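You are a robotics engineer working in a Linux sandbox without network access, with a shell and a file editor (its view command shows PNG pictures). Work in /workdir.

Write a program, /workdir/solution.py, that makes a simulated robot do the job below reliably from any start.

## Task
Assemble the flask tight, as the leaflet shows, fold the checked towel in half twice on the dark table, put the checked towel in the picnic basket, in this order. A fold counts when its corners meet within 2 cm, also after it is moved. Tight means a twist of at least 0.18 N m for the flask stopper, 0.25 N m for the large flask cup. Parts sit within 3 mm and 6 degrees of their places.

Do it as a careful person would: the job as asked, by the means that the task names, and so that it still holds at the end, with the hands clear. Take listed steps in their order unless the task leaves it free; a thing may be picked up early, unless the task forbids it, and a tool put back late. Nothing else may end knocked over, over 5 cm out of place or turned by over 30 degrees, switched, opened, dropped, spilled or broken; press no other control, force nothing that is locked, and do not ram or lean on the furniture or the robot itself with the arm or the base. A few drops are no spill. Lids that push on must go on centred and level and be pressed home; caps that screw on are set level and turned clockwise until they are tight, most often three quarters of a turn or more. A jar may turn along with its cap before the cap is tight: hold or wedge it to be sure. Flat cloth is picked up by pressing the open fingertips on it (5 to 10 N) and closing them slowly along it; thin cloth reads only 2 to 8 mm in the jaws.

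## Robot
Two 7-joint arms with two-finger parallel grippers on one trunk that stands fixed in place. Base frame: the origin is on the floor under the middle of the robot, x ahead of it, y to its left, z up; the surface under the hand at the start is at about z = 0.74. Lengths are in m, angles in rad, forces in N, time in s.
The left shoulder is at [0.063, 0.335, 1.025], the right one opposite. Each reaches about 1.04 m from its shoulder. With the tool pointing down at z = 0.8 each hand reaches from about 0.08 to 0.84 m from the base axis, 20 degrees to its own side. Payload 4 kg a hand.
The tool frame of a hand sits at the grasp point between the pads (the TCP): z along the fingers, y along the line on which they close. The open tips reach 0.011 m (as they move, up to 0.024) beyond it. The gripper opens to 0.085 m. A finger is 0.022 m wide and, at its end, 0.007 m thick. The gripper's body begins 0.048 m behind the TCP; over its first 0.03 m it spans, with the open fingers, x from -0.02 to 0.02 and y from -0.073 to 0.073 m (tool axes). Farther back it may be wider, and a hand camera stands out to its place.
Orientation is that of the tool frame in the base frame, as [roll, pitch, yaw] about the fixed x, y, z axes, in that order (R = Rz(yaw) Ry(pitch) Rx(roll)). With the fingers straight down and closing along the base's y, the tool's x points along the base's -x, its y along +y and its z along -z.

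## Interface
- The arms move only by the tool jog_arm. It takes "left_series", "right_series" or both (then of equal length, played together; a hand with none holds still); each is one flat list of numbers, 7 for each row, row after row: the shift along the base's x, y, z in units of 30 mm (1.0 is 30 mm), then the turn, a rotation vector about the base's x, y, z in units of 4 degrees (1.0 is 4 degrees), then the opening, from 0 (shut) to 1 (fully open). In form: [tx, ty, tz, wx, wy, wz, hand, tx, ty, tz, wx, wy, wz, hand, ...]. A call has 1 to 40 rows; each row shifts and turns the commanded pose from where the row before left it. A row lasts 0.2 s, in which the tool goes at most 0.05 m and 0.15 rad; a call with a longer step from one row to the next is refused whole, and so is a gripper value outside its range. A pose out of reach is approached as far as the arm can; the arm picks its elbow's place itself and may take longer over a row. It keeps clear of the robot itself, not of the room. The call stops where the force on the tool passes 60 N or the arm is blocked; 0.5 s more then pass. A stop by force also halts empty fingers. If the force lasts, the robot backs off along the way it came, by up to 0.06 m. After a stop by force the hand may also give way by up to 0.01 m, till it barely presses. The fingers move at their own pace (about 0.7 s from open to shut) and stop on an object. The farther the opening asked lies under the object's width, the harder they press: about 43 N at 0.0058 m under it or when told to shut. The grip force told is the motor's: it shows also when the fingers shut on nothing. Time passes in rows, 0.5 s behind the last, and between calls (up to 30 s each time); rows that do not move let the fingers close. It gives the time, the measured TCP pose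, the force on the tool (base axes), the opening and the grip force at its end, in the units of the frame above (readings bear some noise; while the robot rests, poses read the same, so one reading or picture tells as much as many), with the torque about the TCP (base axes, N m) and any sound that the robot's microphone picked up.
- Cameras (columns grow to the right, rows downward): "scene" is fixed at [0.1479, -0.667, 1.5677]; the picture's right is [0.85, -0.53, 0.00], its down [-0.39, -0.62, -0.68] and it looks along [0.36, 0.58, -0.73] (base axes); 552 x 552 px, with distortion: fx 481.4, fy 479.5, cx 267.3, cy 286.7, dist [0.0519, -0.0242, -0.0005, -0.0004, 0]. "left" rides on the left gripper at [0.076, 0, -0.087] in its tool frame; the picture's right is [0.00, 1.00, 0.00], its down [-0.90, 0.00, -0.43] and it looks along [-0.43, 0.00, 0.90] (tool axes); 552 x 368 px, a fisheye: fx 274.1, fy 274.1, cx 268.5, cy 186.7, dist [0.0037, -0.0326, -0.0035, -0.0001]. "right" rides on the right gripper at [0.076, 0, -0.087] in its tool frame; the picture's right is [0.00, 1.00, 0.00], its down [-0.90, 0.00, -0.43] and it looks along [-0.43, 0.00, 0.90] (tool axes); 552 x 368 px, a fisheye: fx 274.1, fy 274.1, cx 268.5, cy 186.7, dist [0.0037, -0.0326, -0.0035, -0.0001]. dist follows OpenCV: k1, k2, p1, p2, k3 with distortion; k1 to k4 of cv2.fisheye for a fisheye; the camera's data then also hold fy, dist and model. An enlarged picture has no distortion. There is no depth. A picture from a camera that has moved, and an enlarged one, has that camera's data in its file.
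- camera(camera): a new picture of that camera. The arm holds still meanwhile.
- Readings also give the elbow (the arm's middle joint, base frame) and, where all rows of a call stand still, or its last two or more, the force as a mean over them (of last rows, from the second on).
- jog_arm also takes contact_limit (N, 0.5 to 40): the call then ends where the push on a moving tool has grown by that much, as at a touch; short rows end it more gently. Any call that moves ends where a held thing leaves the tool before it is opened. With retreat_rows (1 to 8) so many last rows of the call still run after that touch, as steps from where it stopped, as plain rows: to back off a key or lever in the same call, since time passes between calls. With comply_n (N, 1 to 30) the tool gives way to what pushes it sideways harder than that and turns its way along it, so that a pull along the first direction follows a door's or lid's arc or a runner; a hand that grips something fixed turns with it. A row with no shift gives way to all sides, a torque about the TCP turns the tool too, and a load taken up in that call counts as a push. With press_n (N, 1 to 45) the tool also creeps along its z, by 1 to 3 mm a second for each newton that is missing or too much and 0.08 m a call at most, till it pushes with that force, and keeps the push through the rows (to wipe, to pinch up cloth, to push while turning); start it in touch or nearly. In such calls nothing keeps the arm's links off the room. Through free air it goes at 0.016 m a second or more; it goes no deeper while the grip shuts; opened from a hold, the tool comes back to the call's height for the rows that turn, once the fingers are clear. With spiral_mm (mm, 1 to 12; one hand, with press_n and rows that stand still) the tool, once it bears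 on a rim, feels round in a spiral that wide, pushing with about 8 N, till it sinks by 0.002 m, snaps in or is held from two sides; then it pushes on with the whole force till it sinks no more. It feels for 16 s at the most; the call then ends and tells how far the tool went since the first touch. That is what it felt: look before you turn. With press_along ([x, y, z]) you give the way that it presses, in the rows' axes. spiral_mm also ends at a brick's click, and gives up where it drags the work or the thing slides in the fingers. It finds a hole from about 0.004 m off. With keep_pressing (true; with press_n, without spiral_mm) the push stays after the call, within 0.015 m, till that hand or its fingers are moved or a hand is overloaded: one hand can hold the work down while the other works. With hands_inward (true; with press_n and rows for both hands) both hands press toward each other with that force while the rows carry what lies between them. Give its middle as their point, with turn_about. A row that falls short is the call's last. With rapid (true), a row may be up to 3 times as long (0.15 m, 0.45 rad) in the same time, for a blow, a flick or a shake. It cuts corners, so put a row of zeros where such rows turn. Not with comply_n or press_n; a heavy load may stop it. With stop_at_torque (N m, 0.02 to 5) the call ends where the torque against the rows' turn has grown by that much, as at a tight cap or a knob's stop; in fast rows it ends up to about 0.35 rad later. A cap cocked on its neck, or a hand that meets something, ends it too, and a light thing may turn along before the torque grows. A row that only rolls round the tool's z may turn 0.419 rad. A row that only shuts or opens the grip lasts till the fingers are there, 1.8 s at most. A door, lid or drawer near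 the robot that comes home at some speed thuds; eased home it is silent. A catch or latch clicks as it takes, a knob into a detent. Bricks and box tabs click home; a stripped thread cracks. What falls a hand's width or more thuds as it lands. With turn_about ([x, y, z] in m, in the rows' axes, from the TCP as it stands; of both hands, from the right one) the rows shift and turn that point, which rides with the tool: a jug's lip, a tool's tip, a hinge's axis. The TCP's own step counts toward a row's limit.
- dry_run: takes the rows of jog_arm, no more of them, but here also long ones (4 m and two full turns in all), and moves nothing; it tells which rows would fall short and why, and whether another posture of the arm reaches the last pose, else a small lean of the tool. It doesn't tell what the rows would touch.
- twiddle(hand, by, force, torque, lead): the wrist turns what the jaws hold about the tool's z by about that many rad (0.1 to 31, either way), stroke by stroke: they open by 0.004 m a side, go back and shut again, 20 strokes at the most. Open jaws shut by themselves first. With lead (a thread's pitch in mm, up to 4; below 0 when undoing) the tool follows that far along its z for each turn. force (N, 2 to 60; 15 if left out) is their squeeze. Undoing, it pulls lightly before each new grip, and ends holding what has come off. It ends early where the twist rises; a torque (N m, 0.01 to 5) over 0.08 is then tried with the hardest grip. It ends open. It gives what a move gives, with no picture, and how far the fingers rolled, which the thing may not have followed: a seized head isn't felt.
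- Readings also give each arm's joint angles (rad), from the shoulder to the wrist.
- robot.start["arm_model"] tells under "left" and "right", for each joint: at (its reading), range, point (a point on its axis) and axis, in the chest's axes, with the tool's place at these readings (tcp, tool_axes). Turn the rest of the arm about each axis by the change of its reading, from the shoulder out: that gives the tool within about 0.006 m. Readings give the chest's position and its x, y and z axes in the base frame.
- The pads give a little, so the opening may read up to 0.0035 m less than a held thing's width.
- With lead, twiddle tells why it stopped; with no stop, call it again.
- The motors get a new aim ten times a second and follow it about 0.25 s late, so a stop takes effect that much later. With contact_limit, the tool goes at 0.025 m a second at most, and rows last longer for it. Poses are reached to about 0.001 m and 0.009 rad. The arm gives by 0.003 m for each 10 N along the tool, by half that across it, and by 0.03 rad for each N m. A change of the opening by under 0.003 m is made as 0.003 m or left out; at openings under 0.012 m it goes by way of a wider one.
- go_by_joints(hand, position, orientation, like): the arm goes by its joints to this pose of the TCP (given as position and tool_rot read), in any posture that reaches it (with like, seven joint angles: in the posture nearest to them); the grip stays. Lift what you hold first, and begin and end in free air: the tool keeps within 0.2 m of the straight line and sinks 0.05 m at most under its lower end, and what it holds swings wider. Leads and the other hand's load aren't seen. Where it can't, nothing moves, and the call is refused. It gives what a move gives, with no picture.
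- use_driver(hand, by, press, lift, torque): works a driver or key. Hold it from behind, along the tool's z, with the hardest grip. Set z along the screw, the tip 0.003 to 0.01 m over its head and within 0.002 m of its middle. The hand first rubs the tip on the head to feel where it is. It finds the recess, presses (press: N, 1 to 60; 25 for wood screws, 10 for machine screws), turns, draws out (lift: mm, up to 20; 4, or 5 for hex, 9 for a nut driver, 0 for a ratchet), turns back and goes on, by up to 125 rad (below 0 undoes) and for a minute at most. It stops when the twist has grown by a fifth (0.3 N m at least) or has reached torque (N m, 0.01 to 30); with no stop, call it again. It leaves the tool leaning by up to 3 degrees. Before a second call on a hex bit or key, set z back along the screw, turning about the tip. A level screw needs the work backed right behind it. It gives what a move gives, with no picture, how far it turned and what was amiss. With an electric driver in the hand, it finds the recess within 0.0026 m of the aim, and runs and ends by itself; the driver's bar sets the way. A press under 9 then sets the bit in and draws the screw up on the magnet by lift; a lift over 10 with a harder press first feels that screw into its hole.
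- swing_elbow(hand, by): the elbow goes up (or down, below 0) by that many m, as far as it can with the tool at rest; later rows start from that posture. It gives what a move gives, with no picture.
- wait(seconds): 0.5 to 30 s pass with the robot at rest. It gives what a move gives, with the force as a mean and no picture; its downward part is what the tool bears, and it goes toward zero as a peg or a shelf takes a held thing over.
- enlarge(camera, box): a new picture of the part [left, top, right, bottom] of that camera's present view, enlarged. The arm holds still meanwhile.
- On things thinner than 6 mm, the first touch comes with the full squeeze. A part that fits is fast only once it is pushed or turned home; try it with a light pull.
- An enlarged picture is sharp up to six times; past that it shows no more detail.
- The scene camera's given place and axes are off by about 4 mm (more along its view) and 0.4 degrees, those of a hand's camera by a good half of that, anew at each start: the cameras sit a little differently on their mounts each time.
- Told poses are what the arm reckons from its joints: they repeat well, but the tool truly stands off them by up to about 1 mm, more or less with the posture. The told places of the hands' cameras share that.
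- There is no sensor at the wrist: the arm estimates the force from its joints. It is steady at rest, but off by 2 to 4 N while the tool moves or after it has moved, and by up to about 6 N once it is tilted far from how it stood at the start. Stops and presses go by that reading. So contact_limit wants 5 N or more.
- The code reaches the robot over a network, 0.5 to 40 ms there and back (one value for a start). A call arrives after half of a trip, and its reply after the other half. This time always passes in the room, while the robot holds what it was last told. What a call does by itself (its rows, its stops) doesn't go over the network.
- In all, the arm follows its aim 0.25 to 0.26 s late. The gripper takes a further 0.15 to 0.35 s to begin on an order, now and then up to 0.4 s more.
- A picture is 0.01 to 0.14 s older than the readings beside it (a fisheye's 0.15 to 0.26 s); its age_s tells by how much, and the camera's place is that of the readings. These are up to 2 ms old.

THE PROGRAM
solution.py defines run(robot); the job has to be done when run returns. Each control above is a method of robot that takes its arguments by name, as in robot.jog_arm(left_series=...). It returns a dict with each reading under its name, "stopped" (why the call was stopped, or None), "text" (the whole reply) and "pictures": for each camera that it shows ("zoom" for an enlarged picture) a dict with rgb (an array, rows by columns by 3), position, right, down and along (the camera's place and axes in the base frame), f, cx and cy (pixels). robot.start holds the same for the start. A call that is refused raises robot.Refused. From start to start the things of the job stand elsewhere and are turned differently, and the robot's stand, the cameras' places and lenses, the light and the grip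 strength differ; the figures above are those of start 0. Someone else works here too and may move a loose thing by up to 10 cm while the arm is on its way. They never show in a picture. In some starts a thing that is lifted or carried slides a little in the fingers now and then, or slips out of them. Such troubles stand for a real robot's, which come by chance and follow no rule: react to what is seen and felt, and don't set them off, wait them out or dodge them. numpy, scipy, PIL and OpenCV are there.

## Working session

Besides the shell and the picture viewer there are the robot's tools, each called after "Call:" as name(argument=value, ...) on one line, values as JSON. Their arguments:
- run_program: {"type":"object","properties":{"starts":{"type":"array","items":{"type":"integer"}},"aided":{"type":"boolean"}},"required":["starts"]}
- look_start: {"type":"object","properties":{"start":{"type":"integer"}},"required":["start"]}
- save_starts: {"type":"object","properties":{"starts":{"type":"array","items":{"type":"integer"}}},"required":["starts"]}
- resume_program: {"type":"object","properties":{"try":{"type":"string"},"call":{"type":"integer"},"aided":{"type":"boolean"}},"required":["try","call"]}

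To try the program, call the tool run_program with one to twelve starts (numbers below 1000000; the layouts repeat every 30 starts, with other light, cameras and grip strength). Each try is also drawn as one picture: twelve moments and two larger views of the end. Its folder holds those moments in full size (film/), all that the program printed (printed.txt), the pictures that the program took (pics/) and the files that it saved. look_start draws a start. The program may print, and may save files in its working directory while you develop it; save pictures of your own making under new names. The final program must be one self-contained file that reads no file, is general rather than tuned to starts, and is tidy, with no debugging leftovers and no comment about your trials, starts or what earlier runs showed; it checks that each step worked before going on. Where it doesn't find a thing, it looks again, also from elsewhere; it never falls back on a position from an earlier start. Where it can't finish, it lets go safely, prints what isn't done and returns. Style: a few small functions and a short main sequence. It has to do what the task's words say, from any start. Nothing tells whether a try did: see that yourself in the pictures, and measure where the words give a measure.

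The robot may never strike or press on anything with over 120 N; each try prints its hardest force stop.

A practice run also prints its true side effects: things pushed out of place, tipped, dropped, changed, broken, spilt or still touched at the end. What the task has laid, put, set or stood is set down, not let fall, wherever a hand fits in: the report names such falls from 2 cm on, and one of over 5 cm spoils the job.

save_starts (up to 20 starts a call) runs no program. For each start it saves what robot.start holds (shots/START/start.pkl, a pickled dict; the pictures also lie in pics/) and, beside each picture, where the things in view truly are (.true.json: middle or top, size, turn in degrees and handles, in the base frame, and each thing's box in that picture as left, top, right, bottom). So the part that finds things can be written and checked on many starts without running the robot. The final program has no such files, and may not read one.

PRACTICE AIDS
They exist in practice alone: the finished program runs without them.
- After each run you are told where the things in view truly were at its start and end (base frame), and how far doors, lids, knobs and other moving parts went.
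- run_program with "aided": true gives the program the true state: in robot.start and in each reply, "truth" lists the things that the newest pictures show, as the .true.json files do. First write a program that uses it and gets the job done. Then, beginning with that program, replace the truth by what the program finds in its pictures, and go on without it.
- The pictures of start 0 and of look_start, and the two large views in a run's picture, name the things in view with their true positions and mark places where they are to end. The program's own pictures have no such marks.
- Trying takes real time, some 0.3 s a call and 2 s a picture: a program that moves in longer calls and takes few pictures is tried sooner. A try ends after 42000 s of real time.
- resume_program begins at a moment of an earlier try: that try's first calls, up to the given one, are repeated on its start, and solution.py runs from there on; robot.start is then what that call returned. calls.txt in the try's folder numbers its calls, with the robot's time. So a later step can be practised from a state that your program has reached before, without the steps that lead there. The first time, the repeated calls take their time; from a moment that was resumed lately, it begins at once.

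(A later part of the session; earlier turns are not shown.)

```bash
cd /workdir && cat src/d_flask.py
```

```text
# ---------------------------------------------------------------- finding and carrying parts

Load = namedtuple("Load", "part hang")      # hang: the TCP's height above the part's foot
LEANS = (0, 0.2, 0.35, 0.5, 0.65)           # pitches that take a hand beyond its upright reach


def lens_over(point, attitude, distance=0.187):
    """Where the TCP stands when the hand camera is straight above this point."""
    return point + distance * UP - tool_axes(attitude) @ LENS


def measure(arm, thing):
    """The thing, placed exactly by its top face as seen from above; None if it doesn't stand upright about there."""
    part, top = thing.part, at(thing.xy, thing.part.height)
    picture = arm.close_up(top, part.rim + 0.016)
    centre, contrast = fit_rims(picture, top, rims_of(part), 0.009)
    face = sample(picture, (centre + max((part.hole + part.rim) / 2, part.rim - 0.003) * SPOKES)[None])
    unlike = np.percentile(stray(tones(face, arm.wood), part), 80)
    plain = np.arange(max(part.hole + 0.0014, 0.004), part.rim - 0.0014, 0.0002)
    rings = rim_contrast(picture, centre, plain).max() if len(plain) > 10 else 0
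    log("measure", part.name, part.height, (centre - top)[:2], "c", contrast / len(rims_of(part)), "u", unlike, "r", rings, "true", miss(arm, part.name, centre))
    if contrast < part.clear * len(rims_of(part)) or unlike > 0.6 or rings > 0.25:
        return None
    return Thing((centre - arm.axes @ arm.lens_error)[:2], part)


def examine(arm, thing):
    """How a thing that was dropped stands or lies, as seen from above; None if it isn't about there."""
    picture = arm.close_up(at(thing.xy, thing.part.radius), extent(thing.part) + 0.03)
    merit, xy, tilt, toward = fit_silhouette(picture, arm.wood, thing.part, thing.xy)
    log("examine", thing.part.name, merit, xy, tilt, toward, V["fits"], tru(arm, thing.part.name))
    fallen = Thing(xy - (arm.axes @ arm.lens_error)[:2], thing.part, tilt, toward) if merit > 0.27 else None
    return measure(arm, fallen if fallen and tilt == UPSIDE_DOWN else thing) or fallen


def look_around(arm, table, thing, wide):
    """Likely places of a thing, from new pictures near where it was or over a wide stretch of the table."""
    views, name = [], thing.part.name
    for x in (table.front + 0.14, table.back - 0.14) if wide else thing.xy[:1]:
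        for sideways in (-0.3, -0.1, 0.1, 0.3) if wide else (-0.09, 0, 0.09):
            target = at((x, thing.xy[1] + sideways), 0)
            attitude = np.array([bearing(target - arm.shoulder) / 2, 0.2, 0])
            travel(arm, table, draw_in(arm, lens_over(target, attitude, 0.44), attitude), attitude, pause=3)
            views.append(arm.picture())

    def free(xy):
        return table.holds(xy) & (table.apart(xy, [name]) > 0.03) & (length(xy - thing.xy) < (0.6 if wide else 0.2))

    upright = candidates(thing.part, views, free)
    if thing.tilt == 0:
        return upright
    fallen = fallen_candidates(thing.part, views, free)
    return fallen[:1] + upright[:1] + fallen[1:] + upright[1:]


def locate(arm, table, name):
    """Look straight down on a thing and note how it stands; search for it if it isn't there."""
    last = table.things[name]
    for search in (None, "near", "wide", "wide"):
        for xy in look_around(arm, table, last, search == "wide") if search else [last.xy] * (last.tilt == 0):
            table.things[name] = guess = last._replace(xy=xy)
            top = at(xy, last.part.height)
            room, attitude = best_attitude(arm, table, lambda pose: [lens_over(top, pose)], arm.width, LEANS)
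            if room > 0:
                travel(arm, table, lens_over(top, attitude), attitude, pause=3)
                thing = measure(arm, guess) if last.tilt == 0 else examine(arm, guess)
                if thing:
                    table.things[name] = thing
                    return thing
        table.things[name] = last = last._replace(tilt=None) if search == "wide" else last
    raise Failure(f"the {name} is nowhere to be seen")


def grasp_point(thing, attitude):
    """Where the TCP stands to hold a thing by its top."""
    part = thing.part
    tips = at(thing.xy, max(part.height - part.hold, 0.002 + 0.011 * np.sin(attitude[1])))
    return tips - tip_reach(2 * part.waist) * tool_axes(attitude)[:, 2]


def open_width(part):
    return min(2 * part.waist + 0.022, JAWS)


def grasp_attitude(arm, table, thing, pitch=0, **choice):
    """The best attitude with this pitch in which the arm can take or leave a thing, or None."""
    def poses_of(attitude):
        return [grasp_point(thing, attitude) + lift * UP for lift in (0, 0.05)]

    room, attitude = best_attitude(arm, table, poses_of, open_width(thing.part), [pitch], [thing.part.name], **choice)
    return attitude if room > 0.003 else None


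def holds(arm):
    return abs(arm.opening - 2 * arm.load.part.waist) < 0.004


def pick(arm, table, thing, attitude):
    """Take hold of a thing that was just located."""
    name, grasp = thing.part.name, grasp_point(thing, attitude)
    arm.width = open_width(thing.part)
    travel(arm, table, grasp + (thing.part.hold + 0.012) * UP, attitude)
    if not arm.go(grasp + 0.001 * UP, contact_limit=9):
        raise Mishap(f"the fingers met something beside the {name}")
    arm.settle(grasp, attitude)
    arm.grip(0)
    arm.load = Load(thing.part, grasp[2] - TABLE)
    del table.things[name]
    show(arm, "picked " + name)
    if not holds(arm):
        raise Mishap(f"the fingers missed the {name}")


def let_go(arm):
    """Open the fingers and draw them up off the load."""
    part, arm.load = arm.load.part, None
    arm.grip(min(2 * part.waist + 0.016, JAWS))
    arm.go(arm.aim + (part.hold + 0.01) * UP)


def lower(arm, table, xy, attitude):
    """Carry the load to this place and lower it till it touches the table."""
    stand = grasp_point(Thing(xy, arm.load.part), attitude)
    travel(arm, table, stand + 0.025 * UP, attitude)
    arm.go(stand - 0.003 * UP, contact_limit=6)


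def put_down(arm, table, spots):
    """Stand the load on the first of these places that the arm can get to."""
    part = arm.load.part
    for xy in spots:
        attitude = grasp_attitude(arm, table, Thing(xy, part), arm.attitude[1])
        if attitude is not None:
            lower(arm, table, xy, attitude)
            table.things[part.name] = Thing(xy, part)
            return let_go(arm)
    raise Failure(f"there is no room for the {part.name}")


def turning_place(arm, table, name, pitches):
    """A free place, and a yaw with which the hand can swing through these pitches there."""
    for xy in table.spots(name, arm.aim[:2], 0.14)[::3]:
        for yaw in bearing(xy - arm.shoulder[:2]) + np.array([1.6, -1.6, 1.9, -1.9, 1.3, -1.3, 2.2, -2.2, 1, -1]):
            poses = [(at(xy, height), np.array([yaw, pitch, 0]))
                     for pitch in np.linspace(min(pitches), max(pitches), 5) for height in (0.025, 0.2)]
            if (all(arm.reaches(*pose) and arm.posture(*pose)[5] > 0.3 and abs(arm.posture(*pose)[6]) < 2.6 for pose in poses)
                    and hand_room(table, poses, JAWS) > 0.005):
                return xy, yaw
    raise Failure(f"there is no room to turn the {name} upright")


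def pad_point(height, pitch, width):
    """The point between the pads (tool axes) that takes a thing at this height; for a low one, their lower corner."""
    inset = min(0.011, (height - 0.002) / (np.cos(pitch) + abs(np.sin(pitch))))
    return np.array([np.clip(-pitch / 0.3, -1, 1) * (0.011 - inset), 0, tip_reach(width) - inset])


def tip_up(arm, shape, xy, tilt, pitches):
    """Take the part between the fingers anew at the first pitch, lift it, and set it down at the second."""
    width, height = 2 * shape.grip[0], grip_height(shape, tilt)
    first, second = (np.array([arm.attitude[0], pitch, 0]) for pitch in pitches)
    arm.grip(width + 0.008)
    play({arm: [(at(xy, height) - tool_axes(attitude) @ pad_point(height, attitude[1], width), attitude)
                for attitude in np.linspace(arm.attitude, first, 16)[1:]]})
    arm.grip(0)
    show(arm, "regripped")
    rested = at(xy, grip_height(shape, tilt - np.ptp(pitches))) - tool_axes(second) @ pad_point(height, first[1], width)
    above = at(rested, np.hypot(*shape.grip) + 0.035)
    if not holds(arm) or not (arm.go(above, step=0.02) and arm.go(above, second)):
        raise Mishap(f"the {arm.load.part.name} got away")
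    arm.go(rested - 0.003 * UP, contact_limit=7)
    show(arm, "tipped")


def stand_up(arm, table, thing):
    """Carry a fallen part to a roomy place and turn it upright there, in one or two strokes."""
    part, shape, tilt = thing.part, SHAPES[thing.part.name], thing.tilt
    top = part.height if tilt == UPSIDE_DOWN else grip_height(shape, tilt) + part.radius
    lump = part._replace(radius=max(part.radius, part.height / 2), waist=shape.grip[0], height=top,
                         hold=top - grip_height(shape, tilt) + 0.011)
    turns = [tilt] if tilt < UPSIDE_DOWN else [2.0] if part is SEAL else [LYING, LYING]
    step = 0.15 if tilt == UPSIDE_DOWN else 2 * np.pi if part.name == FLASK.name else np.pi
    attitude = grasp_attitude(arm, table, Thing(thing.xy, lump), yaws=thing.toward + np.arange(-2 * np.pi, 5, step))
    if attitude is None:
        raise Failure(f"the {part.name} lies where the hand cannot take it")
    forward = tilt == UPSIDE_DOWN or np.cos(attitude[0] - thing.toward) > 0
    pitches = turns[0] * np.array([-0.35, 0.65] if forward else [0.65, -0.35])
    pick(arm, table, Thing(thing.xy, lump), attitude)
    xy, yaw = turning_place(arm, table, part.name, pitches)
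    lower(arm, table, xy, np.array([yaw, 0, 0]))
    for done in range(len(turns)):
        tip_up(arm, shape, xy, tilt - sum(turns[:done]), pitches)
    arm.load, table.things[part.name] = None, Thing(xy, part, None)
    arm.grip(open_width(lump))
    arm.go(arm.aim - 0.06 * arm.axes[:, 2])
    arm.go(at(arm.aim, max(part.height + 0.05, 0.15)))
    arm.go(attitude=[yaw, 0, 0])


def find(arm, other, table, name):
    """Locate a thing with this arm, and get it upright if it has fallen over."""
    rest(other, table)
    for _ in range(5):
        if elbow_astray(arm) and not arm.load:
            rest(arm, table)
        thing = locate(arm, table, name)
        if thing.tilt == 0:
            return thing
        if arm.load:
            raise Mishap(f"the {name} has fallen over")
        nearer, farther = sorted((arm, other), key=lambda arm: length(thing.xy - arm.shoulder[:2]))
        rest(farther, table)
        stand_up(nearer, table, thing)
        rest(other, table)
    raise Failure(f"the {name} would not stand")


def move(arms, table, name, spots):
    """Carry a thing to the first of these places that one of the arms can bring it to."""
    arms = sorted(arms, key=lambda arm: length(table.things[name].xy - arm.shoulder[:2]))
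    thing = find(*arms, table, name)
    grasps = [(arm, grasp_attitude(arm, table, thing, pitch)) for pitch in LEANS for arm in arms]
    for xy in spots:
        for arm, attitude in grasps:
            if attitude is not None and grasp_attitude(arm, table, Thing(xy, thing.part), attitude[1]) is not None:
                if arm is not arms[0] and length(find(*arms[::-1], table, name).xy - thing.xy) > 0.008:
                    raise Mishap(f"the {name} was shifted")
                pick(arm, table, table.things[name], attitude)
                return put_down(arm, table, [xy])
    raise Failure(f"neither hand can move the {name}")


def recover(arms, table):
    """After a mishap: stand a held part on the table, or note where one was lost."""
    for arm in arms:
        if arm.load:
            part = arm.load.part
            whole = part if part.rim == part.radius or part.height > 0.1 else BY_NAME[part.name]
            if holds(arm):
                put_down(arm, table, table.spots(part.name, arm.aim[:2], 0.11))
            else:
                table.things[part.name] = Thing(arm.position[:2], part)
                let_go(arm)
            table.things[part.name] = Thing(table.things[part.name].xy, whole, None)


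def persist(arms, table, step, *arguments):
    """Do a step, starting it anew after each mishap."""
    for _ in range(6):
        try:
            recover(arms, table)
            return step(arms, table, *arguments)
        except Mishap as mishap:
            print(f"{mishap}; trying again")
            log("MISHAP", mishap); show(arms[0], "mishap"); show(arms[1], "mishap")
    raise Failure(f"{step.__name__} kept going wrong")


# ---------------------------------------------------------------- assembling the flask

def workable(arms, table, xy):
    """Whether the first arm can build on a flask here while the second holds it from the side."""
    builder, holder = (length(xy - arm.shoulder[:2]) for arm in arms)
    return ((0.36 < builder) & (builder < 0.6) & (0.73 < holder) & (holder < 0.97)
            & (table.grid.lookup(table.to_tall, xy) > 0.15) & (xy[..., 0] > table.front + 0.035))


def work_spots(arms, table):
    spots = table.spots(FLASK.name, table.things[FLASK.name].xy, 0.12)
    return spots[workable(arms, table, spots)]


def share_roles(arms, table):
    """(builder, holder): the arm that can take more of the parts builds."""
    def merit(pair):
        within = sum(grasp_attitude(pair[0], table, table.things[part.name]) is not None for part in PARTS)
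        return len(work_spots(pair, table)) > 0, within

    return max((arms, arms[::-1]), key=merit)


def calibrate(arms, table):
    """Find the builder's camera's sideways error by looking at the flask from three sides."""
    arm, flask = arms[0], find(*arms, table, FLASK.name)
    top, equations, sightings = at(flask.xy, FLASK.height), [], []
    for turn in (-1.4, 0, 1.4):
        attitude = np.array([bearing(top - arm.shoulder) + turn, 0, 0])
        travel(arm, table, lens_over(top, attitude), attitude, pause=3)
        sightings.append(measure(arm, flask))
        equations.append(np.hstack([np.eye(2), arm.axes[:2, :2]]))
    if not all(sightings):
        raise Mishap("the flask went out of sight")
    solution, residue = np.linalg.lstsq(np.vstack(equations), np.hstack([seen.xy for seen in sightings]), rcond=None)[:2]
    log("calibrate", solution, np.sqrt(residue))
    if residue[0] > 0.001 ** 2:
        raise Mishap("the sightings of the flask disagree")
    arm.lens_error += np.append(solution[2:], 0)


def set_up(arms, table, apart):
    """Stand the flask where both arms can work on it, unless it is there and so far from the loose parts."""
    xy = table.things[FLASK.name].xy
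    if table.things[FLASK.name].tilt != 0 or not workable(arms, table, xy) or table.apart(xy, [FLASK.name]) < apart:
        move(arms, table, FLASK.name, work_spots(arms, table))


def in_hand(arm):
    """The edges on the load's top as the hand camera sees them, on a grid that is fixed in the hand."""
    part, hang = arm.load
    arm.go(pause=1)
    top = arm.position + arm.axes[:, 2] * (hang - part.height)
    cells = Grid([-part.rim - 0.008] * 2, [part.rim + 0.008] * 2, 0.0003).xy
    view = np.sqrt(sample(arm.close_up(top, part.rim + 0.012), top + cells @ arm.axes[:, :2].T))
    edges = np.sqrt(length(np.concatenate(np.gradient(cv2.GaussianBlur(view, (0, 0), 1.5), axis=(0, 1)), -1)))
    return edges, length(cells)


def slip(part, before, after):
    """How far the load's top has shifted between two sights of it in the hand."""
    (first, radius), (second, _), inner = before, after, (slice(20, -20),) * 2
    rims = np.min([np.abs(radius - rim) for rim in rims_of(part)], 0) < 0.005
    match = cv2.matchTemplate(second, np.float32((first - first[rims].mean()) * rims)[inner], cv2.TM_CCORR)
    log("slip", np.subtract(cv2.minMaxLoc(match)[3], 20) * 0.3)
    return 0.0003 * length(np.subtract(cv2.minMaxLoc(match)[3], 20))


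def take(arms, table, part):
    """The builder takes a part with its fingers upright, once it stands where that can be done."""
    builder = arms[0]
    if grasp_attitude(builder, table, table.things[part.name]) is None:
        spots = table.spots(part.name, table.things[FLASK.name].xy, 0.12)
        move(arms, table, part.name, (xy for xy in spots if grasp_attitude(builder, table, Thing(xy, part)) is not None))
    thing = find(*arms, table, part.name)
    attitude = grasp_attitude(builder, table, thing)
    if attitude is None:
        raise Mishap(f"the {part.name} got out of reach")
    pick(builder, table, thing, attitude)


def lower_onto(arm, xy, depth):
    """Lower the TCP over the flask, feeling for the way in if need be; True if it bears at that height."""
    for spiral in (0, 3):
        if spiral:
            arm.go(pause=2, press_n=8, spiral_mm=spiral)
            show(arm, "spiral")
            xy = arm.position[:2]
        touched = not arm.go(at(xy, depth - 0.006), contact_limit=7)
        log("over seat", arm.position[2] - TABLE - depth, touched)
        if arm.position[2] - TABLE < depth + 0.003:
            return touched
    return False


def hold_flask(holder, table, xy):
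    """Take the flask by its sleeve from the side and press it to the table; returns the way back."""
    def approach(turn):
        attitude = np.array([bearing(xy - holder.shoulder[:2]) + turn, 1.35, 0])
        back = -np.append(heading(attitude[0]), 0)
        return [(at(xy, height) + out * back, attitude) for out, height in ((0.2, 0.37), (0.1, 0.115), (0, 0.092))]

    ways = [way for way in map(approach, (0, 0.15, -0.15, 0.3, -0.3)) if all(holder.reaches(*pose) for pose in way)]
    if not ways:
        raise Mishap("the second hand cannot reach the flask")
    way = max(ways, key=lambda way: min(hand_room(table, way, JAWS, but=[FLASK.name]), 0.015))
    holder.grip(JAWS)
    holder.swing(*way[0])
    holder.go(*way[1])
    holder.settle(*way[2])
    holder.grip(0)
    holder.go(pause=3, press_n=16, press_along=[0, 0, -1], keep_pressing=True)
    show(holder, "holding")
    return way[::-1]


def release_flask(holder, way):
    holder.go(holder.position + 0.0003 * UP)
    holder.grip(JAWS)
    for pose in way[1:]:
        holder.go(*pose)
    holder.swing(*rest_pose(holder))


def tighten(arm, part):
    """Screw the held part down its whole thread; True once a further stroke meets the full twist at its start."""
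    turned = 0
    for _ in range(4):
        reply = arm.call("twiddle", hand=arm.side, by=20, force=20, torque=TWISTS[part.name], lead=1000 * LEAD)
        arm.resync()
        arm.width = arm.opening
        turned += reply["fingers rolled"]
        show(arm, "twiddle"); log("   ", tru(arm, part.name))
        if "twist at the wrist rose" in reply["text"] and reply["fingers rolled"] < 1:
            return turned > 0.7 * 2 * np.pi * part.thread / LEAD
    return False


def mount(arms, table, part):
    """Take a part and seat it on the flask."""
    builder, holder = arms
    set_up(arms, table, 0.06)
    take(arms, table, part)
    hang, gripped = builder.load.hang, in_hand(builder)
    xy, flask = find(*arms, table, FLASK.name)[:2]
    if not workable(arms, table, xy) and length(xy - builder.shoulder[:2]) > 0.6:
        raise Mishap("the flask was shifted")
    if slip(part, gripped, in_hand(builder)) > 0.0015 or not holds(builder):
        raise Mishap(f"the {part.name} slid in the fingers")
    attitude = np.array([bearing(xy - builder.shoulder[:2]), 0, 0])
    travel(builder, table, at(xy, flask.height + hang + 0.025), attitude)
    builder.settle(at(xy, flask.height + hang + 0.01), attitude)
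    if not lower_onto(builder, xy, max(part.seat + part.thread + hang, flask.height - PALM)):
        builder.go(at(builder.aim, flask.height + hang + 0.02))
        raise Mishap(f"the {part.name} did not go on")
    if part is not SLEEVE:
        builder.go(pause=3, press_n=10)
    tight = True
    if part.thread:
        way = hold_flask(holder, table, builder.position[:2])
        tight = tighten(builder, part)
    let_go(builder)
    builder.go(at(builder.aim, max(flask.height, part.seat + part.height) + 0.04))
    if part.thread:
        release_flask(holder, way)
    if not tight:
        raise Failure(f"the {part.name} did not get tight")
    if part.seat + part.height > flask.height:
        crown = part._replace(name=FLASK.name, radius=FLASK.radius, height=part.seat + part.height)
        table.things[FLASK.name] = Thing(builder.position[:2], crown)


def assemble(arms, table, views):
    """Build the flask up from its parts, in the leaflet's order."""
    for part in (FLASK, *PARTS):
        places = candidates(part, views, lambda xy: table.holds(xy) & (table.apart(xy) > 0.035))
        table.things[part.name] = Thing(places[0] if places else np.array([table.front + 0.2, 0.2]), part)
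        log("first", part.name, np.round(V["scores"], 2), miss(arms[0], part.name, table.things[part.name].xy, True))
        table.wipe(table.things[part.name].xy, part.radius)
    arms = share_roles(arms, table)
    log("builder", arms[0].side)
    persist(arms, table, set_up, 0.1)
    persist(arms, table, calibrate)
    for part in PARTS:
        persist(arms, table, mount, part)
        log("mounted", part.name, arms[0].readings["clock"])
    persist(arms, table, lambda arms, table: find(*arms, table, FLASK.name))
```

```bash
cd /workdir && cat src/e_cloth.py
```

```text
# ---------------------------------------------------------------- seeing the towel

LONG, SHORT = 0.43, 0.313                   # the towel's sides
CHECK = 0.0391                              # the period of its checks
Zone = namedtuple("Zone", "far y")          # where the towel is worked on: its far limit and its middle


def look_down(arms, table, zone):
    """Pictures from both hands, high over the near and the far part of the zone, so that no glare is in all."""
    for arm in arms:
        arm.width = JAWS
    follow({arm: [(draw_in(arm, at(arm.aim, max(arm.aim[2] - TABLE, 0.2)), arm.attitude), arm.attitude)]
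            for arm in arms}, step=0.045)
    views = []
    for ahead, pitch in ((0.07, 0.4), (0.24, 0)):
        attitude = np.array([0, pitch, 0])
        follow({arm: [(lens_over(at((table.front + ahead, zone.y - 0.17 * arm.winding), 0), attitude, 0.42), attitude)]
                for arm in arms}, step=0.045, pause=3)
        views += [arm.picture() for arm in arms]
    for arm in arms:
        if abs(arm.read("joint angles")[2]) > 0.3:
            log("elbow reset", arm.side, arm.read("joint angles"))
            arm.swing(arm.aim, arm.attitude)
    return views


def local_mean(values, cells, blur):
    """Around each cell of a grid, the mean of the values in the chosen cells."""
    return ndimage.gaussian_filter(values * cells, blur) / (ndimage.gaussian_filter(1.0 * cells, blur) + 1e-9)


def checked_cells(light, red, blue, allowed):
    """The largest patch of cells that lie between cream squares in most of these level views."""
    seen = ~light.mask
    paler = ndimage.gaussian_filter(red.data, (0, 7, 7)) - ndimage.gaussian_filter(red.data, (0, 1, 1))
    cream = ((red < -0.15) & (paler > 0.04) & (red + blue < 0.03) & (light > -1.1)).filled(False) & allowed
    checked = [morph(morph(squares, cv2.MORPH_OPEN, 1), cv2.MORPH_CLOSE, 11) for squares in cream]
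    pieces = blobs(morph(np.sum(checked & seen, 0) > 0.55 * seen.sum(0), cv2.MORPH_OPEN, 2))
    if not pieces or pieces[0].sum() < 1000:
        raise Mishap("the towel is not to be seen")
    return ndimage.binary_fill_holes(pieces[0])


def towel_cells(light, red, blue, on_table):
    """The checked cells and all up to the rim round them, in a blend of tones that evens out checks and glare."""
    wicker = morph(np.ma.median(red + blue, 0).filled(0) < -0.25, cv2.MORPH_OPEN, 5)
    foreign = morph(wicker, cv2.MORPH_DILATE, 2) | light.mask.all(0)
    core = checked_cells(light, red, blue, on_table & ~foreign)
    outside = foreign | ~morph(core, cv2.MORPH_DILATE, 18)
    blend = cv2.GaussianBlur(np.ma.median(light - 1.3 * blue - 0.5 * red, 0).filled(-1), (0, 0), 0.7)
    wood = local_mean(blend, on_table & ~foreign & ~morph(core, cv2.MORPH_DILATE, 11), 12)
    bright = blend > np.maximum(wood + 0.2, (wood + local_mean(blend, core, 12)) / 2)
    inside = blobs(morph(core | bright & ~outside, cv2.MORPH_ERODE, 1))[0]
    image = cv2.merge([np.uint8(np.clip(100 + 120 * blend, 0, 255))] * 3)
    cells = cv2.watershed(image, np.int32(np.where(inside, 2, outside))) == 2
    return ndimage.binary_fill_holes(blobs(morph(morph(cells, cv2.MORPH_CLOSE, 2), cv2.MORPH_OPEN, 1))[0])


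class Outline:
    """The towel as seen from above: the cells that it covers, and which way its checks run."""

    def __init__(self, views, table, zone):
        self.grid = grid = Grid((table.front - 0.05, zone.y - 0.62), (table.front + 0.45, zone.y + 0.45), 0.002)
        points = grid.level(0.003)
        x = grid.xy[..., 0]
        seen = np.array([in_view(view, points) for view in views]) & (x > table.front - 0.03) & (x < zone.far)
        layers = [tones(cv2.blur(sample(view, points), (2, 2)), wood_colour(view)) for view in views]
        light, red, blue = (np.ma.array(tone, mask=~seen) for tone in np.moveaxis(layers, -1, 0))
        self.mask = towel_cells(light, red, blue, x > table.front + 0.003)
        self.handy = (x > table.front + 0.022) & (x < zone.far - 0.05)
        self.area = self.mask.sum() * grid.pitch ** 2
        self.depth = (ndimage.distance_transform_edt(self.mask) - ndimage.distance_transform_edt(~self.mask)) * grid.pitch
        checks = red.mean(0).filled(0)
        checks = (checks - checks[self.mask].mean()) * self.mask
        waves = {angle: np.exp(2j * np.pi / CHECK * grid.xy @ heading(angle)) for angle in np.arange(12) * np.pi / 12}
        self.grain = sum(np.exp(4j * angle) * np.abs(ndimage.gaussian_filter(checks * wave, 10)) ** 2
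                         for angle, wave in waves.items())
        self.clear = 0.3 * np.percentile(np.abs(self.grain[self.mask]), 90)
        cells = cv2.findNonZero(self.mask.astype(np.uint8))
        self.vertices = grid.places(cv2.approxPolyDP(cv2.convexHull(cells), 4, True))
        box = grid.places(cv2.boxPoints(cv2.minAreaRect(cells)))
        self.centre = box.mean(0)
        self.ahead = max(box - np.roll(box, 1, 0), key=lambda side: side[0] / length(side))
        self.ahead /= length(self.ahead)
        self.left = heading(bearing(self.ahead) + np.pi / 2)
        self.size = np.ptp(box @ np.transpose([self.ahead, self.left]), axis=0)

    def edge(self, start, direction):
        """Where a ray from this place leaves the towel."""
        across = np.multiply.outer(np.linspace(-0.02, 0.02, 11), heading(bearing(direction) + np.pi / 2))
        rays = start + across[:, None] + np.multiply.outer(np.arange(0.0005, 0.3, 0.001), direction)
        return start + direction * 0.001 * np.median((self.grid.lookup(self.depth, rays) > 0).sum(1))

    def inside(self, xy, inset):
        """The place nearest to this one that lies so far inside the towel, and where a hand can pinch it."""
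        places = self.grid.xy[(self.depth >= min(inset, self.depth.max())) & self.handy]
        if not len(places):
            raise Failure("the towel hangs off the table")
        return places[np.argmin(length(places - xy))]

    def along_checks(self, places, angle):
        """From 1 where clear checks run at this angle, over 0 where they are blurred, to -1 where they cross it."""
        grain = self.grid.lookup(self.grain, places)
        return np.mean(np.cos(np.angle(grain) - 4 * angle) * np.minimum(np.abs(grain) / self.clear, 1))

    def corner_likeness(self, vertex):
        """How much a vertex looks like one of the towel's own corners, from 0 to 1."""
        offsets = self.grid.xy[self.mask] - vertex
        offsets = offsets[(length(offsets) < 0.07) & (length(offsets) > 0.025)]
        spread = len(offsets) * self.grid.pitch ** 2 / (0.07 ** 2 - 0.025 ** 2) * 2
        inward = bearing(offsets.sum(0))
        squareness = 1 - abs(spread - 1.62) / 0.7
        return max(squareness, 0) * max(self.along_checks(vertex + 0.05 * heading(inward), inward + np.pi / 4), 0)

    def hem_likeness(self, first, second):
        """How much the line between two vertices looks like a long hem, by its length, course, checks and ends."""
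        span, angle, line = length(second - first), bearing(second - first), np.linspace(first, second, 13)[2:-2]
        astray = np.mean(np.abs(self.grid.lookup(self.depth, line)))
        beside = line + 0.025 * self.inward(first, second)
        hem = max(self.along_checks(beside, angle), 0) * max(1 - astray / 0.025, 0)
        ends = [self.corner_likeness(vertex) for vertex in (first, second)]
        short = min(ends) * (abs(span - SHORT) < 0.02)
        return hem * (1.6 * min(span / LONG, 1) - 2 * short) + 0.8 * sum(ends) - abs(span - LONG) / 0.25

    def inward(self, first, second):
        """The direction from the line between two vertices into the towel."""
        across = heading(bearing(second - first) + np.pi / 2)
        return across if across @ (self.centre - first) > 0 else -across

    def corner_gap(self, side):
        """How far the cloth stays from the place where its near edge and its left (1) or right (-1) edge meet."""
        outward = -self.ahead, side * self.left
        cells = self.grid.xy[self.mask]
        inner = cells[np.argmax(cells @ sum(outward))] - 0.045 * sum(outward)
        return -float(self.grid.lookup(self.depth, sum(self.edge(inner, direction) for direction in outward) - inner))


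def see_towel(arms, table, zone):
    views = look_down(arms, table, zone)
    outline = Outline(views, table, zone)
    record(arms, views, table, zone, outline)
    return outline


# ---------------------------------------------------------------- handling cloth

BITE = 0.05                                 # how much cloth a pinch gathers
ABREAST = -np.pi / 2                        # bearing from the left hand to the right one when they are side by side
TILTS = sorted(((pitch, roll) for pitch in np.arange(-0.9, 1, 0.1) for roll in np.arange(-0.9, 1, 0.1)),
               key=lambda tilt: np.hypot(*tilt))[:250]


def tips_of(arm):
    return arm.position + tip_reach(arm.width) * arm.axes[:, 2]


def stance(arm, table, tips, yaw, pitch=0, roll=0):
    """The pose that puts the shut fingertips at this point, as near to this attitude as can be, or None."""
    for turn in (0, 0.3, -0.3, 0.7, -0.7, 1.2, -1.2):
        for tilt in TILTS:
            attitude = np.array([yaw + turn, pitch + tilt[0], roll + tilt[1]])
            position = tips + 0.011 * abs(np.sin(attitude[1])) * UP - tip_reach(0) * tool_axes(attitude)[:, 2]
            if (arm.reaches(position, attitude) and arm.posture(position, attitude)[5] > 0.2
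                    and hand_room(table, [(position, attitude)], BITE) > 0.003):
                return position, attitude
    return None


def follow(routes, step=0.03, pause=0, **options):
    """Lead the arms through their poses in step with each other; True if they got to the end."""
    paths = {arm: [(arm.aim, arm.attitude)] for arm in routes}
    for goals in zip(*routes.values()):
        if any(goal is None for goal in goals):
            raise Mishap("the towel is out of reach")
        count = max(len(arm.line(*goal, step, start=paths[arm][-1])) for arm, goal in zip(routes, goals))
        for arm, goal in zip(routes, goals):
            paths[arm] += arm.line(*goal, count=count, start=paths[arm][-1])
    return play({arm: poses[1:] + poses[-1:] * pause for arm, poses in paths.items()}, **options)


def lift(arms, height, **options):
    return follow({arm: [(arm.aim + height * UP, arm.attitude)] for arm in arms}, **options)


def arms_gap(poses):
    """The least distance between the middle lines of the two forearms and hands in these poses."""
    lines = []
    for arm, (position, attitude) in poses.items():
        along = tool_axes(attitude)[:, 2]
        wrist, lean = position - 0.31 * along, arm.posture(position, attitude)[1]
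        elbow = arm.shoulder + UPPER * np.append(np.sin(lean) * heading(bearing(wrist - arm.shoulder)), np.cos(lean))
        lines.append(np.vstack([np.linspace(elbow, wrist, 9), np.linspace(wrist, position - 0.1 * along, 6)]))
    return length(lines[0][:, None] - lines[1]).min()


def holding(arms, least=0.0015):
    return [arm for arm in arms if arm.width == 0 and arm.opening > least]


def gather(poses, bite):
    """Press the open fingertips on the cloth, close them along it and lift it a little."""
    for arm in poses:
        if arm.width == 0:
            arm.go(poses[arm][0] + 0.004 * UP)
        arm.width = bite
    follow({arm: [(position + height * UP, attitude) for height in (0.03, 0.008)]
            for arm, (position, attitude) in poses.items()}, pause=2)
    widths = [bite] * 5 + [*np.arange(bite - 0.006, 0.002, -0.006), 0, 0, 0]
    rows = [float(value) for width in widths for value in (0, 0, 0, 0, 0, 0, width / JAWS)]
    next(iter(poses)).call("jog_arm", **{f"{arm.side}_series": rows for arm in poses},
                           press_n=V.get("press", 9), press_along=[0, 0, -1])
    for arm in poses:
        arm.width = 0
        arm.resync()
    lift(poses, 0.004, pause=2)
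    for arm in poses:
        if arm.read("finger_force") < 20:       # stalled against the table's friction: give the order anew
            arm.grip(0.0035)
            arm.grip(0)
    lift(poses, 0.016, step=0.015, pause=1)
    st(poses, "lifted %d" % (1000 * bite))


def approach(poses):
    """Bring the hands over their poses, each from its own side."""
    if any(pose is None for pose in poses.values()):
        raise Mishap("the towel is out of reach")
    for arm in poses:
        arm.width = BITE
    if not follow({arm: [(draw_in(arm, position + [0, -0.07 * arm.winding, 0.17], attitude), attitude),
                         (position + 0.06 * UP, attitude)] for arm, (position, attitude) in poses.items()}, step=0.045):
        raise Mishap("the hands were stopped on their way to the towel")


def pinch(poses, bite=BITE, least=0.0015):
    """Pinch the cloth under the hands; one that gets less than it should tries a wider bite."""
    for wider in (0, 0.005, 0.012, 0.02):
        gather({arm: pose for arm, pose in poses.items() if not holding([arm], least)}, bite + wider)
        if len(holding(poses, least)) == len(poses):
            return
    release(list(poses))
    raise Mishap("the fingers did not get the towel")


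def release(arms, width=0.022):
    if not arms:
        return
    for arm in arms:
        arm.width = width
    lift(arms, 0)
    follow({arm: [(arm.aim - 0.07 * arm.axes[:, 2], arm.attitude)] for arm in arms}, step=0.02)


class Carrier:
    """Two hands that hold the towel between them and turn with it."""

    def __init__(self, arms, table):
        self.arms, self.table, self.pitches = arms, table, [0, 0]
        self.yaws = [arm.attitude[0] - self.axis for arm in arms]
        self.span = self.distance

    @property
    def middle(self):
        return np.mean([tips_of(arm)[:2] for arm in self.arms], 0)

    @property
    def distance(self):
        return length(tips_of(self.arms[1]) - tips_of(self.arms[0]))

    @property
    def axis(self):
        return ABREAST + wrap(bearing(tips_of(self.arms[1]) - tips_of(self.arms[0])) - ABREAST)

    def go(self, stations, roll=0, **options):
        """Lead the hands through (middle, height, axis) stations; True if they got to the end."""
        return follow({arm: [stance(arm, self.table, at(middle + side * self.span * heading(axis), height),
                                    yaw + axis, pitch, roll) for middle, height, axis in stations]
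                       for arm, side, yaw, pitch in zip(self.arms, (-0.5, 0.5), self.yaws, self.pitches)}, **options)

    def carry(self, stations, **options):
        if not self.go(stations, **options) or len(holding(self.arms)) < 2:
            raise Mishap("the towel did not follow both hands")

    def stretch(self, zone):
        """Lift the towel over the zone and draw the hands apart till it is taut."""
        over = np.array([self.table.front + 0.12, zone.y])
        self.span -= 0.01
        if self.span < SHORT:
            self.pitches = [arm.attitude[1] for arm in self.arms]
        self.carry([(self.middle, 0.2, (self.axis + ABREAST) / 2), (over, 0.38, ABREAST)], step=0.04)
        self.span = 0.53
        self.go([(over, 0.38, ABREAST)], contact_limit=5)
        self.span = self.distance - 0.008
        st(self.arms, f"taut {self.span:.3f}")

    def lay(self, y, hang, end, height=0.004):
        """Let the towel hang before the table and draw it up over the edge, which smooths it, as far as x = end."""
        front = self.table.front
        stations = [(np.array([x, y]), z, ABREAST) for x, z in (
            (front - 0.045, hang + 0.02), (front - 0.04, 0.45 * hang), (front + 0.05, 0.06),
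            (end - 0.03, height + 0.02), (end, height))]
        self.carry(stations[:1], pause=4)
        if V.get("watch"): rel(self.arms, "before edge"); log("    ", [a.attitude for a in self.arms], [tips_of(a) for a in self.arms]); peek_scene(self.arms[0], "edge", at(self.middle, 0.1), 0.2)
        self.carry(stations[1:])


def trail(arm, other, table, zone):
    """Lay the towel out with one hand, from that arm's side of the zone to the other."""
    rest(other, table)
    x = table.front + 0.15
    stations = [(tips_of(arm), 0.25)] + [((x, zone.y + arm.winding * y), z) for y, z in
                                         ((-0.2, 0.46), (-0.1, 0.4), (0.17, 0.06), (0.24, 0.015))]
    follow({arm: [stance(arm, table, at(xy, z), bearing(xy[:2] - arm.shoulder[:2])) for xy, z in stations]}, step=0.04)
    release([arm])
    rest(arm, table)
```

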